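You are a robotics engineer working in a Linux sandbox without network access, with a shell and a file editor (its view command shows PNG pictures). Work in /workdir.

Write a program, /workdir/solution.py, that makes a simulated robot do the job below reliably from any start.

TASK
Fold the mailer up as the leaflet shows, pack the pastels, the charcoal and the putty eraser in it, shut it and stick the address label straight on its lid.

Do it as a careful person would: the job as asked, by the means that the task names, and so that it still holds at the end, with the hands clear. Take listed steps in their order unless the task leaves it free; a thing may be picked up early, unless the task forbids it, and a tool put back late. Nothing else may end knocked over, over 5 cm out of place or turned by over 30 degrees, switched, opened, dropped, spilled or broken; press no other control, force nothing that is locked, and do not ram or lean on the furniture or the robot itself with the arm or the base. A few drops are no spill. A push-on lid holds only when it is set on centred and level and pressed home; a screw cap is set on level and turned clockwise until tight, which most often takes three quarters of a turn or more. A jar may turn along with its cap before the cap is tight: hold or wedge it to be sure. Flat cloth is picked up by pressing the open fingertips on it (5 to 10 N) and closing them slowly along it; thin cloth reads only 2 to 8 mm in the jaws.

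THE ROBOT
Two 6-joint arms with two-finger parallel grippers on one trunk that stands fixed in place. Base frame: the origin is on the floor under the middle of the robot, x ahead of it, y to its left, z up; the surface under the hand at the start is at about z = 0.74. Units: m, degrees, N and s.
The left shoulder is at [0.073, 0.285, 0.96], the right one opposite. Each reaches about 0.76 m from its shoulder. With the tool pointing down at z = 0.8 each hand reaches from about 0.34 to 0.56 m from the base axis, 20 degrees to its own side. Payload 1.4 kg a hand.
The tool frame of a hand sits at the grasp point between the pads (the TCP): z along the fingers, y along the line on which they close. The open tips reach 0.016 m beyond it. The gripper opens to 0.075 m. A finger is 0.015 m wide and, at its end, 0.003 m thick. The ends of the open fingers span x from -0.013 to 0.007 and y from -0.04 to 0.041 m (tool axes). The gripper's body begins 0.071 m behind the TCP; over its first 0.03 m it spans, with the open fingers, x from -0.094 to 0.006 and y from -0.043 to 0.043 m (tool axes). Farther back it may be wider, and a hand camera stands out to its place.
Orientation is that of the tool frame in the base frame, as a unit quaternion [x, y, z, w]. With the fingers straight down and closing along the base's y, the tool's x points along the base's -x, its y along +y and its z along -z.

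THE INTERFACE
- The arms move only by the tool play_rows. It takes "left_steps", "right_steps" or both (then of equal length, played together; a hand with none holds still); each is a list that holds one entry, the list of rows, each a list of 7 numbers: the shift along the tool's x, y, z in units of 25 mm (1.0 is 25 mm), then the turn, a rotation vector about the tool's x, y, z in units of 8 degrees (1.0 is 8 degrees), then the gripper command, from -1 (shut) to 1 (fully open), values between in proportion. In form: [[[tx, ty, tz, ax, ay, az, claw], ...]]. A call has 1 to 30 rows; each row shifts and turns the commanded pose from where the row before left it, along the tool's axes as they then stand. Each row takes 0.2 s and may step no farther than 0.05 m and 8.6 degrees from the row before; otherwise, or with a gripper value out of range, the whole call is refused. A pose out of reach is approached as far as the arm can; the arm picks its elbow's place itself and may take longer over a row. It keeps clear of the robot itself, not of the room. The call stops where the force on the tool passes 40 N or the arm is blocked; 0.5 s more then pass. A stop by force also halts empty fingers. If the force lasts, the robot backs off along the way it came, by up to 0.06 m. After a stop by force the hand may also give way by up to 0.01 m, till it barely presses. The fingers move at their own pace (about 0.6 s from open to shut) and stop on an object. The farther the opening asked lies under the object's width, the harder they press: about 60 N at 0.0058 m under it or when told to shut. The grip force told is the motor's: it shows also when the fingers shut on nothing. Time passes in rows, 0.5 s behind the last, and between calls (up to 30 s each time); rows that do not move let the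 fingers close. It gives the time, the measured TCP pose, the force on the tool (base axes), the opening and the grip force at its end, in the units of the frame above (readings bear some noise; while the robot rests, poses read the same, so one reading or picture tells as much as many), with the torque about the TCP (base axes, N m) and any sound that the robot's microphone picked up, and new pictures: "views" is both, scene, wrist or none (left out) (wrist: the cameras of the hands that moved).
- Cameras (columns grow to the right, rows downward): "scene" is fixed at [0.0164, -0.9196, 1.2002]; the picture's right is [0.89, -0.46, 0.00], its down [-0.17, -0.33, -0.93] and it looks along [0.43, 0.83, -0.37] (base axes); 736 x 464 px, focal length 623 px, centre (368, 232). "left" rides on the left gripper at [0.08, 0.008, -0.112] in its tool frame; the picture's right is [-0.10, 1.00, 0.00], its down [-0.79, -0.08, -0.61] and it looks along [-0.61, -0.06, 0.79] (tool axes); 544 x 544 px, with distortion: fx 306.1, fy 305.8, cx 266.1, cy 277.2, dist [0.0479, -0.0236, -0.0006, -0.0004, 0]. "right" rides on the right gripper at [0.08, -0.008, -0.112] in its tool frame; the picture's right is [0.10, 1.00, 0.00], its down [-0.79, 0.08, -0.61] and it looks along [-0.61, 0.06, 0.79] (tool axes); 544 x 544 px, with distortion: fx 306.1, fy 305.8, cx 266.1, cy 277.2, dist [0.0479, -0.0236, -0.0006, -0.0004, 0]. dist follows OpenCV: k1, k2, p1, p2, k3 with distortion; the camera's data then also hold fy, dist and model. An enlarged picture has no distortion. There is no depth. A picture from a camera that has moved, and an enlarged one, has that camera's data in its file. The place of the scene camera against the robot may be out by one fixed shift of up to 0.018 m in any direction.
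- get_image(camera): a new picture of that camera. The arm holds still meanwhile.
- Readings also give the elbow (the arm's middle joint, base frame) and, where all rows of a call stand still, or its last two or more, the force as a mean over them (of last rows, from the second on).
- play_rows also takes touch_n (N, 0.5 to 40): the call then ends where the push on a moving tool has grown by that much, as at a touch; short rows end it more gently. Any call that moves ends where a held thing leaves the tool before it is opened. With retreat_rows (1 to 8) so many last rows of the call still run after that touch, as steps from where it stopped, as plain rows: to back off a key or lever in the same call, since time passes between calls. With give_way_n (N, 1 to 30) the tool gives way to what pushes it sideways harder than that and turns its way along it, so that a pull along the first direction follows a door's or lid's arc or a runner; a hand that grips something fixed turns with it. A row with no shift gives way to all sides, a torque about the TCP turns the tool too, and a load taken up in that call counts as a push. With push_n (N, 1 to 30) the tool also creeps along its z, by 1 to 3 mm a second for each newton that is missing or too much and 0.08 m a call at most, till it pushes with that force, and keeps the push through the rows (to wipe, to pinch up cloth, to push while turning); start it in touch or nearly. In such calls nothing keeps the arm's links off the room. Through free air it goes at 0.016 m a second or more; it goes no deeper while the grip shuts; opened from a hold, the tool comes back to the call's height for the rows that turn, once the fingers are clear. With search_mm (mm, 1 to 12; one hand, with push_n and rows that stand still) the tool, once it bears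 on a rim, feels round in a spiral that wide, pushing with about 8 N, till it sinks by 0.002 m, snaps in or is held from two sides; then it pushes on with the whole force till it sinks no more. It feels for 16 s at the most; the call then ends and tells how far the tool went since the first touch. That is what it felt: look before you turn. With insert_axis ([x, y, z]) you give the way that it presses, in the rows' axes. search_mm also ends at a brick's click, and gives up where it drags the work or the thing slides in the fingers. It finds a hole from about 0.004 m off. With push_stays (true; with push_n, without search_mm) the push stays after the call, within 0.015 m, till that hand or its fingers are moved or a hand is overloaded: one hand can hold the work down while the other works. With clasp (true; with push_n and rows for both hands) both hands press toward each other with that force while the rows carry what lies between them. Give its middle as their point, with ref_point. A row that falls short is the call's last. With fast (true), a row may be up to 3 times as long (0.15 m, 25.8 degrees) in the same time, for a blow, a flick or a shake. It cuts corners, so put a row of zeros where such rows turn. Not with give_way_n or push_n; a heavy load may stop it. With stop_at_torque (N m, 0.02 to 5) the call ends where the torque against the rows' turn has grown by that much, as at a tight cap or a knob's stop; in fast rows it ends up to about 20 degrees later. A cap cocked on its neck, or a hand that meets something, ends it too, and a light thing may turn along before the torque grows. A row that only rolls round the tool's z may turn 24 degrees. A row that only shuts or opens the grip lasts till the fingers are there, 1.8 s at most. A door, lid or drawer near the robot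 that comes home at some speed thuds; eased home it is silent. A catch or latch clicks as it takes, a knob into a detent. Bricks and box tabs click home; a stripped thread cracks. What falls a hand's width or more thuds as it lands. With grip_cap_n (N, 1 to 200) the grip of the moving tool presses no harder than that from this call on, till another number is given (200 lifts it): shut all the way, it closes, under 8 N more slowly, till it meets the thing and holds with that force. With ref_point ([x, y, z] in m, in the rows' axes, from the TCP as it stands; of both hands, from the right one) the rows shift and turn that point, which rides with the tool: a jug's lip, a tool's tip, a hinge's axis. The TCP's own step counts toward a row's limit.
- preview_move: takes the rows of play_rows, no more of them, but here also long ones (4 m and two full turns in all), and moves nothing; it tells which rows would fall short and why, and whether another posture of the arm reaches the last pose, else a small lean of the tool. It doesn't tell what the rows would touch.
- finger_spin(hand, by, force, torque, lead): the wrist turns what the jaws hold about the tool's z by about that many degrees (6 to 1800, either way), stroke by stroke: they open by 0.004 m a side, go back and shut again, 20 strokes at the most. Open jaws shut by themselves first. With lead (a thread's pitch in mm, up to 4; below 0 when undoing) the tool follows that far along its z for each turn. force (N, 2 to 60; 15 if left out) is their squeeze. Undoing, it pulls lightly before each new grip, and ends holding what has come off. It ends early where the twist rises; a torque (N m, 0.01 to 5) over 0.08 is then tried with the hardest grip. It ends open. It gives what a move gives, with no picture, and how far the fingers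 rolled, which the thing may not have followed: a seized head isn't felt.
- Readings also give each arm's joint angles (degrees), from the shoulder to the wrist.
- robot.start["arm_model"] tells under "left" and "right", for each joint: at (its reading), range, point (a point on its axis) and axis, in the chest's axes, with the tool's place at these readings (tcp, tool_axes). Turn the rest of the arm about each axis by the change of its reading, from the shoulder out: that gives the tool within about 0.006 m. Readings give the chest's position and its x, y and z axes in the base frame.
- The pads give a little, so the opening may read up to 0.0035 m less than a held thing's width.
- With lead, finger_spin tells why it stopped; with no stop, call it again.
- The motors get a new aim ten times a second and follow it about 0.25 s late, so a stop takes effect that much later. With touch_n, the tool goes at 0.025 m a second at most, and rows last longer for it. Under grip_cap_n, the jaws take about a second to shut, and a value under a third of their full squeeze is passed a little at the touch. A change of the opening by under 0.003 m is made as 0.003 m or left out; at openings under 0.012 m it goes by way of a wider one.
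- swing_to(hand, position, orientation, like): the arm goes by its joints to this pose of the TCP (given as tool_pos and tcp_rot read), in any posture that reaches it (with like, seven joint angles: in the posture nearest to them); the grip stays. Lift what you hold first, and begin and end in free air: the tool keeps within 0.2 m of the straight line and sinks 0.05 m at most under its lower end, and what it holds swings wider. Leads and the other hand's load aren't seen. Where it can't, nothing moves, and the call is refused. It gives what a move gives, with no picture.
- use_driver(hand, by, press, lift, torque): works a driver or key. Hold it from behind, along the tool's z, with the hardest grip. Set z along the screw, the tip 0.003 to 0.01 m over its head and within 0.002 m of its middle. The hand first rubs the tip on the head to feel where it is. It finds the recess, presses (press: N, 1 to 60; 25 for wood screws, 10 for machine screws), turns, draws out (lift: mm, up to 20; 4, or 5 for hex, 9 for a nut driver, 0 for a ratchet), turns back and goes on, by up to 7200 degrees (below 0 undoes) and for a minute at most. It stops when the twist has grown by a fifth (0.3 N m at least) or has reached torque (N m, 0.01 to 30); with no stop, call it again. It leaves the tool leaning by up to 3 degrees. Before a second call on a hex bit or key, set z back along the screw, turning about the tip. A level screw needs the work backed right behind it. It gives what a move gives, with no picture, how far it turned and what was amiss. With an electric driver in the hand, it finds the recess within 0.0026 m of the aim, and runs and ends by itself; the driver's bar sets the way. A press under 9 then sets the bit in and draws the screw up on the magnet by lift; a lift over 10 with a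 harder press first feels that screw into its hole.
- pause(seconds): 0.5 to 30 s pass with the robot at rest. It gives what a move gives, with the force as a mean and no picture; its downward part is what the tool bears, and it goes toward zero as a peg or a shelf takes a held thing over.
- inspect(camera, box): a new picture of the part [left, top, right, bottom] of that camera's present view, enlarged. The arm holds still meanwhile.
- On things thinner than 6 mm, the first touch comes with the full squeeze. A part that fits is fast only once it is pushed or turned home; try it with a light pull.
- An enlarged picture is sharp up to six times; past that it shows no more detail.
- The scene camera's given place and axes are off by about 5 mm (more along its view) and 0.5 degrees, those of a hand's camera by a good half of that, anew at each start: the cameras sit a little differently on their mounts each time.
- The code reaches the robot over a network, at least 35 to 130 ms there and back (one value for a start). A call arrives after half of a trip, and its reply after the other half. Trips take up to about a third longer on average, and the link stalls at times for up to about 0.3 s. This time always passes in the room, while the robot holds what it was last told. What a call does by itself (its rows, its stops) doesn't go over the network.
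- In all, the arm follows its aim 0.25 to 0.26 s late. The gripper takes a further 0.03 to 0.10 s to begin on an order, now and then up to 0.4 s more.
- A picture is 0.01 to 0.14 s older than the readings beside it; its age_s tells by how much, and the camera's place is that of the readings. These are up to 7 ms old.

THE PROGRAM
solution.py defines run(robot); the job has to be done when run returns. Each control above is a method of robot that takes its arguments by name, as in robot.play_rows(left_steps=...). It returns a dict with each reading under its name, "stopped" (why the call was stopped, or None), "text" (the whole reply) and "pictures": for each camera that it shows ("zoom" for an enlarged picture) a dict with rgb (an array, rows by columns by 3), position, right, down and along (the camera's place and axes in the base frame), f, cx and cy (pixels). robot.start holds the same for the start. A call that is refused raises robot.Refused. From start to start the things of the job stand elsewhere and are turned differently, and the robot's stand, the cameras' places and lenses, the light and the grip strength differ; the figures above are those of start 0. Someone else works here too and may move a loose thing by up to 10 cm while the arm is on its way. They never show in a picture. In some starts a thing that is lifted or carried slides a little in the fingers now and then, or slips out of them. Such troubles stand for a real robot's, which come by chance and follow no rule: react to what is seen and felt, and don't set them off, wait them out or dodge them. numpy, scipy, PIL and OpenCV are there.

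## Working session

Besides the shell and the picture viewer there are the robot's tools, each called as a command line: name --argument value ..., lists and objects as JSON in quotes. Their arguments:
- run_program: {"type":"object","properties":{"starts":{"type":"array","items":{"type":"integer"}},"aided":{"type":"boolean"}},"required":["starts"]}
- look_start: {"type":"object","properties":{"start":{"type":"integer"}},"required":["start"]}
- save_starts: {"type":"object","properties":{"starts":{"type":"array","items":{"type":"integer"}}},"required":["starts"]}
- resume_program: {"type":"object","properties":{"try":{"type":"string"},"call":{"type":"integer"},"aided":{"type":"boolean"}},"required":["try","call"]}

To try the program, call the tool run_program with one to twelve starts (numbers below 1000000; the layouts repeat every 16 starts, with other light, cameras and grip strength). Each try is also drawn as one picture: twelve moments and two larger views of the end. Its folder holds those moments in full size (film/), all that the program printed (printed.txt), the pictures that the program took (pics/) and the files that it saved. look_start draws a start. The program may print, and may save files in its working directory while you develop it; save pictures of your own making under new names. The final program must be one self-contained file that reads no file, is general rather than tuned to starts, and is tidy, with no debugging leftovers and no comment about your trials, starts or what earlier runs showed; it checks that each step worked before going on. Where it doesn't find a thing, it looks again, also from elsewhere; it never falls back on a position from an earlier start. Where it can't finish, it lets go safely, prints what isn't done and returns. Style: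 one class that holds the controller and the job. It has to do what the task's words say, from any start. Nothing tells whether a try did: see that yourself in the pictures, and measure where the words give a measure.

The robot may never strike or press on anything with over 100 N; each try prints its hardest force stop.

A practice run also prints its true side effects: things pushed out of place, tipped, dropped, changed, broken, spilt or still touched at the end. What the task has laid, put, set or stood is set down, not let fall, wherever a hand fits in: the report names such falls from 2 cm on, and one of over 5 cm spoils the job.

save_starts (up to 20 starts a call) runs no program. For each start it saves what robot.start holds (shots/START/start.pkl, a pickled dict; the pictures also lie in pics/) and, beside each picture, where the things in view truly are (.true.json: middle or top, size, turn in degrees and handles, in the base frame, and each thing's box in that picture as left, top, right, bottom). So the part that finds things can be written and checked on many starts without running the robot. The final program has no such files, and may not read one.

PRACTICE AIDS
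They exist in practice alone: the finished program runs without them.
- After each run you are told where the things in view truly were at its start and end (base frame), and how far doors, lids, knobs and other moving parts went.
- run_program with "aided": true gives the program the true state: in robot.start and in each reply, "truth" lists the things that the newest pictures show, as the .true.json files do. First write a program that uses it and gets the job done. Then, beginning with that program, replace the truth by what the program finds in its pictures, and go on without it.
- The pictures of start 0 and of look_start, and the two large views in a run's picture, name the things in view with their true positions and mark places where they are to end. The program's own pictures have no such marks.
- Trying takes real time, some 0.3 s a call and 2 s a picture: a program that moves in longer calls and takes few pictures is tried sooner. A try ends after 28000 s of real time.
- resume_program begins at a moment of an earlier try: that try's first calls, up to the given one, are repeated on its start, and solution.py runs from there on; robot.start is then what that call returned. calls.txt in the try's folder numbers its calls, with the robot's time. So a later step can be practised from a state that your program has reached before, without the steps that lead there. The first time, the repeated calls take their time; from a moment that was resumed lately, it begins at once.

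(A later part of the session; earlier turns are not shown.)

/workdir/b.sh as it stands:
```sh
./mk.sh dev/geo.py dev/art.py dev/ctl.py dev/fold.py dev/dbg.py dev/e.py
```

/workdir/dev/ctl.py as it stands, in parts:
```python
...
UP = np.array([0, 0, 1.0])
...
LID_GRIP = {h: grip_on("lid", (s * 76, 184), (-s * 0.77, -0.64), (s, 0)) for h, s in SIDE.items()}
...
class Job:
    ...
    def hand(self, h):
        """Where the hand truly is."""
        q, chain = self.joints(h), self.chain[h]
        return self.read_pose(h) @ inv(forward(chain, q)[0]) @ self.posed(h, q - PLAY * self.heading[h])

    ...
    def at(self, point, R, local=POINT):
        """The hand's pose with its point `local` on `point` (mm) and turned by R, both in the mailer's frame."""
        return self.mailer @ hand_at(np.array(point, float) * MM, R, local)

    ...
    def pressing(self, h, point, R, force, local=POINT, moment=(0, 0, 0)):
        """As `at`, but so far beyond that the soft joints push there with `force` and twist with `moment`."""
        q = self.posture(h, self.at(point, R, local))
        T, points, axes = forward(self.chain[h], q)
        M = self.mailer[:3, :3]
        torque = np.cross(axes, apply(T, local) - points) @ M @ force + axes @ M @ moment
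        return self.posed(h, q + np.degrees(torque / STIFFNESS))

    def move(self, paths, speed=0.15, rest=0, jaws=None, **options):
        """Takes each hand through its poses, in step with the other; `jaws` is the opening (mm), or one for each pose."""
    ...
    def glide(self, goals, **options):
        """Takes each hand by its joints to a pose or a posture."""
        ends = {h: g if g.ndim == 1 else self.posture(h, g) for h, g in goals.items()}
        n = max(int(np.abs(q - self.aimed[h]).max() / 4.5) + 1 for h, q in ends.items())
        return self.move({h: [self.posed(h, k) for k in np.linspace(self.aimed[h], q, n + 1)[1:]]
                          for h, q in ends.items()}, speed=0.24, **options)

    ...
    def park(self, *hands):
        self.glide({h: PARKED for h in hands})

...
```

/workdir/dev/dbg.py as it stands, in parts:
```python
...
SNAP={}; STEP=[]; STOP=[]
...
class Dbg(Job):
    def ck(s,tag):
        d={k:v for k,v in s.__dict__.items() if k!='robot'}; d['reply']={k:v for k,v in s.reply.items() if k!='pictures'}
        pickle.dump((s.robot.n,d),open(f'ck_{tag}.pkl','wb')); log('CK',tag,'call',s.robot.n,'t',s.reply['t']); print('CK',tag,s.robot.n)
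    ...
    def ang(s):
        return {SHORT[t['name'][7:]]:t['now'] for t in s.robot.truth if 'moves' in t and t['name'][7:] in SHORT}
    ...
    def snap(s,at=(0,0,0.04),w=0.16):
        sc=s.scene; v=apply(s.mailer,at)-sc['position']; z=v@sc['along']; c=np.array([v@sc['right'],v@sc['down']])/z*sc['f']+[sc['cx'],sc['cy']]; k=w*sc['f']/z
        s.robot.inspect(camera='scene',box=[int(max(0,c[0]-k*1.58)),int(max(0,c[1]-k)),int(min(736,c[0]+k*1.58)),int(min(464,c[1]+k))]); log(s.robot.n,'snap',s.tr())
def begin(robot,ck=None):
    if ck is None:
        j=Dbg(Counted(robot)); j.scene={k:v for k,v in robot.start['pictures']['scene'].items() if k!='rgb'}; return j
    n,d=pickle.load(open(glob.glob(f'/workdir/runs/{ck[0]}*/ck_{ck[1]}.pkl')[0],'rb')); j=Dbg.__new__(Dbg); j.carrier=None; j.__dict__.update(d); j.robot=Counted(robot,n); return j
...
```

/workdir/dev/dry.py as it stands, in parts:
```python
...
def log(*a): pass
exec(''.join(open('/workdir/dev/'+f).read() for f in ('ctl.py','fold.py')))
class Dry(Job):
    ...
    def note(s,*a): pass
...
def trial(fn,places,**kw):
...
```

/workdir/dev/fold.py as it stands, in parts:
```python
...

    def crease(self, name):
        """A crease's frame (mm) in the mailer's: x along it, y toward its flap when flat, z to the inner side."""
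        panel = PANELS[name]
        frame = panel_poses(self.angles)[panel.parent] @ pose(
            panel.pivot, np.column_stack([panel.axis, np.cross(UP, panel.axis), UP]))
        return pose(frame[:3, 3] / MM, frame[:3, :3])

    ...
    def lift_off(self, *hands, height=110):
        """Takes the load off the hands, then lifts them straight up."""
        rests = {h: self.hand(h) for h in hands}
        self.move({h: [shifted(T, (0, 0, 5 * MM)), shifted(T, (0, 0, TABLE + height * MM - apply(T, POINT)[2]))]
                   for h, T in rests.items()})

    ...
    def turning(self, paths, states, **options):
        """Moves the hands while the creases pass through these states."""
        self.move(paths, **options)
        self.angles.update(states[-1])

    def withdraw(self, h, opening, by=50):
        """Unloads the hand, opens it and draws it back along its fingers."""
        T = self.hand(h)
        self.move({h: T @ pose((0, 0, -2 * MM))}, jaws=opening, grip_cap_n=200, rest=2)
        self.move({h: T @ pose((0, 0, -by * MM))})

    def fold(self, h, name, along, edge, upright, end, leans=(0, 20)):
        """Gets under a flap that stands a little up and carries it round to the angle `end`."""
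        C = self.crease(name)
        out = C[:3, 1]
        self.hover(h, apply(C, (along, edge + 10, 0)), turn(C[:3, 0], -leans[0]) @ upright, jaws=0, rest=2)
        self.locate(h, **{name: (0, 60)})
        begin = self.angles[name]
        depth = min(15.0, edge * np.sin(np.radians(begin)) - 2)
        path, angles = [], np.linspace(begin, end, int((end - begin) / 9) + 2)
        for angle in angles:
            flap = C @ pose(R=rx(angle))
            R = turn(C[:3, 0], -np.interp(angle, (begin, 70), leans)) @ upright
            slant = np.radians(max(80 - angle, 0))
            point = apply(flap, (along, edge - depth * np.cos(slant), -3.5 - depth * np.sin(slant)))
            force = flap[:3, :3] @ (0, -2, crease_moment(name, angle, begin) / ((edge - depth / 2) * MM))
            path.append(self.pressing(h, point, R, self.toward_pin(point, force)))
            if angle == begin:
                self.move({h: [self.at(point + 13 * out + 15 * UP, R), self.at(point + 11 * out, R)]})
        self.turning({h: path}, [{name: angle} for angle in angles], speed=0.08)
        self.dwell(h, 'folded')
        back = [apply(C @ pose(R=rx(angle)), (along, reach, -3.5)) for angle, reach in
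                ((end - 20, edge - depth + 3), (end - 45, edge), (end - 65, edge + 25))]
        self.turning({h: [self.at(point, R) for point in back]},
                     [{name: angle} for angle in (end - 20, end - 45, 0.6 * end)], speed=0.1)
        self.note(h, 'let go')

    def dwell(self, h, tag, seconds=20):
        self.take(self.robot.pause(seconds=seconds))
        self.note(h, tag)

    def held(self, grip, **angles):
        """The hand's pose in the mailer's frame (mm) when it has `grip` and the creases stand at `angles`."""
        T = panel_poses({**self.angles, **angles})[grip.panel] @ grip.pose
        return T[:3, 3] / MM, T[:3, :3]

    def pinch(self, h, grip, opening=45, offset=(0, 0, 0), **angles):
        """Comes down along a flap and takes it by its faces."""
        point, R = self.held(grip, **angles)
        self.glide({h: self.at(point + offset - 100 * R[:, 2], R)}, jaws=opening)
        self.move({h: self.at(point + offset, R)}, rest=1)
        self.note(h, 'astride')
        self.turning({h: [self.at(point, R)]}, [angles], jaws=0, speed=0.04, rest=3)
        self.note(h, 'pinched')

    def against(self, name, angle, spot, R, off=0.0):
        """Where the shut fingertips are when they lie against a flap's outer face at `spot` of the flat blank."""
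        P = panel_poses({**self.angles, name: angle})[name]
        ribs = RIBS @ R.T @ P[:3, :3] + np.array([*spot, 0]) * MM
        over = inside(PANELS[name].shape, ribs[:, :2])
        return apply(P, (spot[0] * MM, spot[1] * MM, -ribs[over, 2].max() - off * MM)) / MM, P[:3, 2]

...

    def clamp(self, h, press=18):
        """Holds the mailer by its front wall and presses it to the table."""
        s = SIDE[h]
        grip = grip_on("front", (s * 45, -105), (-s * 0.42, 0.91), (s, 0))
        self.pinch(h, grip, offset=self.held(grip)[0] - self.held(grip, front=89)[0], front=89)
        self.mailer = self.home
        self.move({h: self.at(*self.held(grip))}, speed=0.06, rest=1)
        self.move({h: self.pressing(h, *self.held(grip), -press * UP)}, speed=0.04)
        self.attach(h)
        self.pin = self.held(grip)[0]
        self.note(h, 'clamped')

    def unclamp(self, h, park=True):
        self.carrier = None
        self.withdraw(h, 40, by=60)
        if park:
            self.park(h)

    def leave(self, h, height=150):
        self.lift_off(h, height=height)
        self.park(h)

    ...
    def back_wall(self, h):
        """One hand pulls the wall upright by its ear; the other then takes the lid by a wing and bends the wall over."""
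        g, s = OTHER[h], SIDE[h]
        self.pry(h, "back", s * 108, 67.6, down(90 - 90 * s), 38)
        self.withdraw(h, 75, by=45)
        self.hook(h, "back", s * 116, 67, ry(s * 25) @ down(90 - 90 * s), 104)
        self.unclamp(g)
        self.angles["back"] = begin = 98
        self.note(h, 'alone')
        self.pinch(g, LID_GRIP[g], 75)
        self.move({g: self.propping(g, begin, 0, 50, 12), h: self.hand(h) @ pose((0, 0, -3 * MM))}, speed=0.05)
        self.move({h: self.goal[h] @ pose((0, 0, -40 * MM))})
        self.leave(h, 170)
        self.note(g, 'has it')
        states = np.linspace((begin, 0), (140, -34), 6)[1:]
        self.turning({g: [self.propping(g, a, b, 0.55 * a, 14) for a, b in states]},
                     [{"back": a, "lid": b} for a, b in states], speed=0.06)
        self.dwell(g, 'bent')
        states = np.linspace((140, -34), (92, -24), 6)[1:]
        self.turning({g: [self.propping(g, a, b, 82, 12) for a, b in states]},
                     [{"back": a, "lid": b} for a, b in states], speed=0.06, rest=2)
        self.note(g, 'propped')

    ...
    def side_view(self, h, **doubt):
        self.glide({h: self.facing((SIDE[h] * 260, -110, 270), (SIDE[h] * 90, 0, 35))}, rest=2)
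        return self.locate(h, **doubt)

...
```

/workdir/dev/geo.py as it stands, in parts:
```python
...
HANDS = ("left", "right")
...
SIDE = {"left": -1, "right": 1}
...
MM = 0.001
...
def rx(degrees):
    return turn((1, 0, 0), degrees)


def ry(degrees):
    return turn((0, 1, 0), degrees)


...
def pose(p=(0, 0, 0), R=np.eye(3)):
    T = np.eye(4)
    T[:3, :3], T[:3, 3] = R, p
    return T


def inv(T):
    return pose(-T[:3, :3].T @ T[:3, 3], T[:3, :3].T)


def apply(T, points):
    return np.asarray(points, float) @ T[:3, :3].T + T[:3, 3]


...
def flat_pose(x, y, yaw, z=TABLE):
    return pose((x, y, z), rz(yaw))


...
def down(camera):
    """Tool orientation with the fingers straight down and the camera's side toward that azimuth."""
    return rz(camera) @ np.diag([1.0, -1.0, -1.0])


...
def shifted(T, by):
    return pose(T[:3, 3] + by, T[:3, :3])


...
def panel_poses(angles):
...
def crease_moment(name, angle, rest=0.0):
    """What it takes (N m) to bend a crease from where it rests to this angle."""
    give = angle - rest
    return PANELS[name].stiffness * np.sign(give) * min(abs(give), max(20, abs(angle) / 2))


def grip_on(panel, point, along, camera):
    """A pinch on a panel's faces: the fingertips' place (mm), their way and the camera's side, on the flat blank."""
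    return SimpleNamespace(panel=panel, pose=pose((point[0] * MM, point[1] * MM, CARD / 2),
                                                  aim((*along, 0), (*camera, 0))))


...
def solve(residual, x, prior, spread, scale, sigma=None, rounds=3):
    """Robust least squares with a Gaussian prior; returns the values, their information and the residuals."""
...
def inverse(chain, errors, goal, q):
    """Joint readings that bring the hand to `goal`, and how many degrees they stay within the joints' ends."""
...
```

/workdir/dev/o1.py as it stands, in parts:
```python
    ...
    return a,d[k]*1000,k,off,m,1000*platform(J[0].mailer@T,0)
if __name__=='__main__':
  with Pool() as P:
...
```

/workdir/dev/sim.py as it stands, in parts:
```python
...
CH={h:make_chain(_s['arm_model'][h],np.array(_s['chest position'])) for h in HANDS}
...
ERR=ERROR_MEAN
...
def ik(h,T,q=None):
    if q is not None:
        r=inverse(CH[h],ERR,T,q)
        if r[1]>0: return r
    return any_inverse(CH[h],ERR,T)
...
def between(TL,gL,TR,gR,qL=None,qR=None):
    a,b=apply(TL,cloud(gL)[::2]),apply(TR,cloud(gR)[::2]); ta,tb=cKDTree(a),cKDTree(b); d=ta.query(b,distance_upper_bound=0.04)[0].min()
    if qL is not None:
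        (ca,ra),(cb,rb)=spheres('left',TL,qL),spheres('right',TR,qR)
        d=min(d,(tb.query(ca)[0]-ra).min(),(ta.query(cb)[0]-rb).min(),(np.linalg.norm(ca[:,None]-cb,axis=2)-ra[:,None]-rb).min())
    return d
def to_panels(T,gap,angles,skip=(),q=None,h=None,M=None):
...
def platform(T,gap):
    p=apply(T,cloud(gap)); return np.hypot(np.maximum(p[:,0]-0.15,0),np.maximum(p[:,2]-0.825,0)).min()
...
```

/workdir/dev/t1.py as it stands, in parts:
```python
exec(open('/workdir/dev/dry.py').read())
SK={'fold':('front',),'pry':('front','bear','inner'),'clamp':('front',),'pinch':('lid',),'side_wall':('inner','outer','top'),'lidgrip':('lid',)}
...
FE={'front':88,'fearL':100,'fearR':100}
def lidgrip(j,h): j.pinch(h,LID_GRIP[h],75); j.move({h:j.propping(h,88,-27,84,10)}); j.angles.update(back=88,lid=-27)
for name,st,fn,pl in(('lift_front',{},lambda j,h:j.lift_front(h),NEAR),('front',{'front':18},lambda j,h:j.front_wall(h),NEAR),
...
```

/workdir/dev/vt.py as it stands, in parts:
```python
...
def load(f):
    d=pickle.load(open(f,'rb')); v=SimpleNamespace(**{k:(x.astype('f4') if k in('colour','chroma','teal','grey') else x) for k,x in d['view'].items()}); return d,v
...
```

View /workdir/v/m.png

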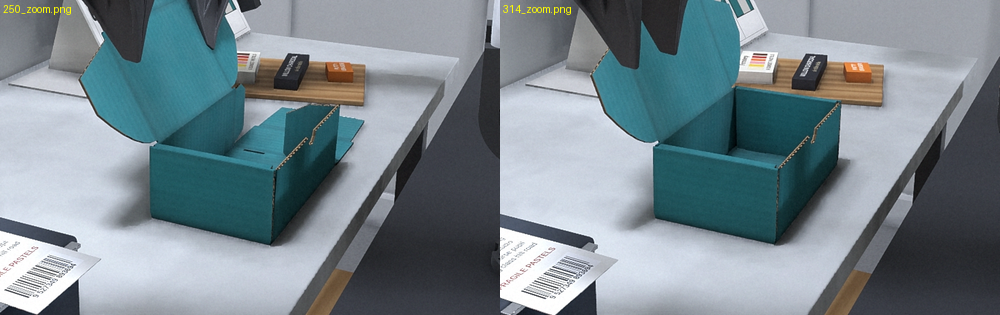

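```bash
cd /workdir
cat dev/sim.py | head -60; python3 - <<'EOF'
import json,glob,os
seen={}
for f in sorted(glob.glob('/workdir/shots/*/**/*.true.json',recursive=True)):
    st=int(f.split('/')[3]); d=json.load(open(f)); d=d if isinstance(d,list) else d.get('things',d.get('truth'))
    for t in d: seen.setdefault(st,{})[t['name']]=t
for st in sorted(seen):
    print(st,' '.join(f"{k[:3]}({t['centre'][0]:.3f},{t['centre'][1]:.3f},{t['yaw']:.0f})" for k in ('picking board','pastels','charcoal','putty eraser','label') if (t:=seen[st].get(k))))
EOF
```

```text
"offline tools: clearance + drawing"
exec(open('/workdir/dev/geo.py').read()+open('/workdir/dev/art.py').read())
import pickle,glob,json
from scipy.spatial import ConvexHull,cKDTree
np.set_printoptions(precision=3,suppress=True,linewidth=200)
_s=pickle.load(open('/workdir/shots/13/start.pkl','rb'))
CH={h:make_chain(_s['arm_model'][h],np.array(_s['chest position'])) for h in HANDS}
Q0={h:np.array(_s[h+'_joint angles'])[JOINTS] for h in HANDS}
ERR=ERROR_MEAN
def rx(a): return turn((1,0,0),a)
def ry(a): return turn((0,1,0),a)
def ori(az,tx=0,ty=0):
    z=-unit([np.tan(np.radians(tx)),np.tan(np.radians(ty)),1]); ax=np.cross((0,0,-1),z); n=np.linalg.norm(ax)
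    R=aim((0,0,-1),(np.cos(np.radians(az)),np.sin(np.radians(az)),0))
    return (turn(ax/n,np.degrees(np.arcsin(n))) if n>1e-9 else np.eye(3))@R
def surf(h,step=0.004):
    H=ConvexHull(h); out=[]
    for t in H.simplices:
        a,b,c=h[t]; n=int(max(np.linalg.norm(a-b),np.linalg.norm(a-c),np.linalg.norm(b-c))/step)+1
        u,v=np.meshgrid(np.arange(n+1)/n,np.arange(n+1)/n); k=u+v<=1+1e-9
        out.append(a+u[k][:,None]*(b-a)+v[k][:,None]*(c-a))
    p=np.vstack(out); _,i=np.unique(np.round(p/step*1.5),axis=0,return_index=True); return p[i]
def box(x,y,z): return np.array([(a,b,c) for a in x for b in y for c in z])*MM
def cyl(c,r,z): return np.array([(c+r*np.cos(a),r*np.sin(a),k) for a in np.arange(12)*np.pi/6 for k in z])*MM
FING=[np.array(h)*MM for h in([(7,0,16),(7,2,16),(-7.5,0,16),(-7.5,2,16),(7,6,-13),(-27,0,-13),(-20,5,-13),(7,0,-13)],
  [(7,6,-13),(7,0,-13),(-27,0,-13),(-20,5,-13),(7,16,-42),(7,0,-42),(-52,0,-42),(-48,12,-42)],
  [(7,16,-42),(7,0,-42),(-52,0,-42),(-48,12,-42),(7,26,-62),(7,27,-78),(7,0,-78),(-92,0,-62),(-92,0,-72),(-92,22,-72)])]
BODY=[box((-82,-5),(-43,43),(-71,-92)),cyl(-44,30,(-90,-195)),box((-20,80),(-7,7),(-121,-135)),box((72,104),(-20,20),(-107,-139))]
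def hulls(gap): return [(h+(0,gap/2,0))*(1,s,1) for h in FING for s in(1,-1)]+BODY
_F=np.vstack([surf(h) for h in FING]); _B=np.vstack([surf(h,0.006) for h in BODY])
def cloud(gap): return np.vstack([(_F+(0,gap/2,0))*(1,s,1) for s in(1,-1)]+[_B])
def ik(h,T,q=None):
    if q is not None:
        r=inverse(CH[h],ERR,T,q)
        if r[1]>0: return r
    return any_inverse(CH[h],ERR,T)
def spheres(h,T,q):
    Tn,P,A=forward(CH[h],q); P=apply(T@inv(Tn),P); w=apply(T,(-0.044,0,-0.166))
    S=[(P[3]+u*(w-P[3]),0.047) for u in(0,0.5,1)]+[(P[2]+u*(P[3]-P[2]),0.038) for u in np.linspace(0,1,10)]
    return np.array([s[0] for s in S]),np.array([s[1] for s in S])
def between(TL,gL,TR,gR,qL=None,qR=None):
    a,b=apply(TL,cloud(gL)[::2]),apply(TR,cloud(gR)[::2]); ta,tb=cKDTree(a),cKDTree(b); d=ta.query(b,distance_upper_bound=0.04)[0].min()
    if qL is not None:
        (ca,ra),(cb,rb)=spheres('left',TL,qL),spheres('right',TR,qR)
        d=min(d,(tb.query(ca)[0]-ra).min(),(ta.query(cb)[0]-rb).min(),(np.linalg.norm(ca[:,None]-cb,axis=2)-ra[:,None]-rb).min())
    return d
def to_panels(T,gap,angles,skip=(),q=None,h=None,M=None):
    "T in mailer frame; least distance to each panel (mid-plane distance minus half card)"
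    pts=apply(T,cloud(gap)); rad=np.zeros(len(pts))
    if q is not None:
        c,r=spheres(h,M@T,q); pts=np.vstack([pts,apply(inv(M),c)]); rad=np.r_[rad,r]
    out={'table':(pts[:,2]-rad).min()}
    for n,P in panel_poses(angles).items():
        if n in skip: continue
        l=apply(inv(P),pts); dz=np.abs(l[:,2]-CARD/2); k=dz-rad<0.04
        if not k.any(): continue
        sh=PANELS[n].shape; xy=l[k,:2]; a,b=sh,np.roll(sh,-1,0); e=b-a
        t=np.clip(((xy[:,None]-a)*e).sum(2)/((e*e).sum(1)+1e-12),0,1); d=np.linalg.norm(xy[:,None]-a-t[...,None]*e,axis=2).min(1)
        ins=inside(sh,xy); d0=d.copy(); d[ins]=0; out[n]=(np.hypot(d,dz[k])-rad[k]).min()-CARD/2
        if out[n]<0 and ins.any():
0 pic(0.364,-0.391,-84) pas(0.428,-0.384,-81) cha(0.354,-0.392,-87) put(0.291,-0.409,-76) lab(0.348,0.330,-90)
1 pic(0.376,-0.254,-114) pas(0.435,-0.280,-111) cha(0.366,-0.250,-117) put(0.304,-0.233,-106) lab(0.348,0.480,-90)
2 pic(0.321,-0.418,-87) pas(0.386,-0.415,-84) cha(0.311,-0.418,-90) put(0.248,-0.431,-79) lab(0.348,0.280,-90)
3 pic(0.437,-0.337,-99) pas(0.501,-0.347,-96) cha(0.427,-0.336,-102) put(0.362,-0.336,-91) lab(0.398,0.430,-90)
4 pic(0.356,-0.326,-110) pas(0.418,-0.348,-107) cha(0.347,-0.323,-113) put(0.283,-0.311,-102) lab(0.348,0.430,-90)
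5 pic(0.329,-0.307,-70) pas(0.391,-0.285,-67) cha(0.320,-0.311,-73) put(0.263,-0.342,-62) lab(0.298,0.380,-90)
6 pic(0.361,-0.354,-94) pas(0.426,-0.358,-91) cha(0.351,-0.353,-97) put(0.286,-0.359,-86) lab(0.348,0.430,-90)
7 pic(0.480,-0.446,-111) pas(0.541,-0.469,-108) cha(0.471,-0.442,-114) put(0.408,-0.429,-103) lab(0.448,0.330,-90)
8 pic(0.407,-0.306,-126) pas(0.460,-0.344,-123) cha(0.399,-0.300,-129) put(0.341,-0.271,-118) lab(0.398,0.430,-90)
9 pic(0.398,-0.332,-89) pas(0.463,-0.331,-86) cha(0.388,-0.332,-92) put(0.325,-0.344,-81) lab(0.348,0.380,-90)
10 pas(0.390,-0.435,-91) cha(0.315,-0.430,-97) put(0.251,-0.436,-86) lab(0.298,0.330,-90)
11 pic(0.373,-0.362,-91) pas(0.438,-0.364,-88) cha(0.363,-0.362,-94) put(0.299,-0.371,-83) lab(0.398,0.380,-90)
12 pic(0.305,-0.402,-93) pas(0.370,-0.406,-90) cha(0.295,-0.401,-96) put(0.231,-0.408,-85) lab(0.298,0.380,-90)
13 pic(0.439,-0.315,-76) pas(0.502,-0.299,-73) cha(0.429,-0.317,-79) put(0.369,-0.342,-68) lab(0.398,0.380,-90)
14 pic(0.452,-0.281,-105) pas(0.515,-0.298,-102) cha(0.442,-0.278,-108) put(0.378,-0.271,-97) lab(0.448,0.430,-90)
15 pic(0.319,-0.342,-87) pas(0.384,-0.338,-84) cha(0.309,-0.342,-90) put(0.245,-0.356,-79) lab(0.298,0.380,-90)
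```

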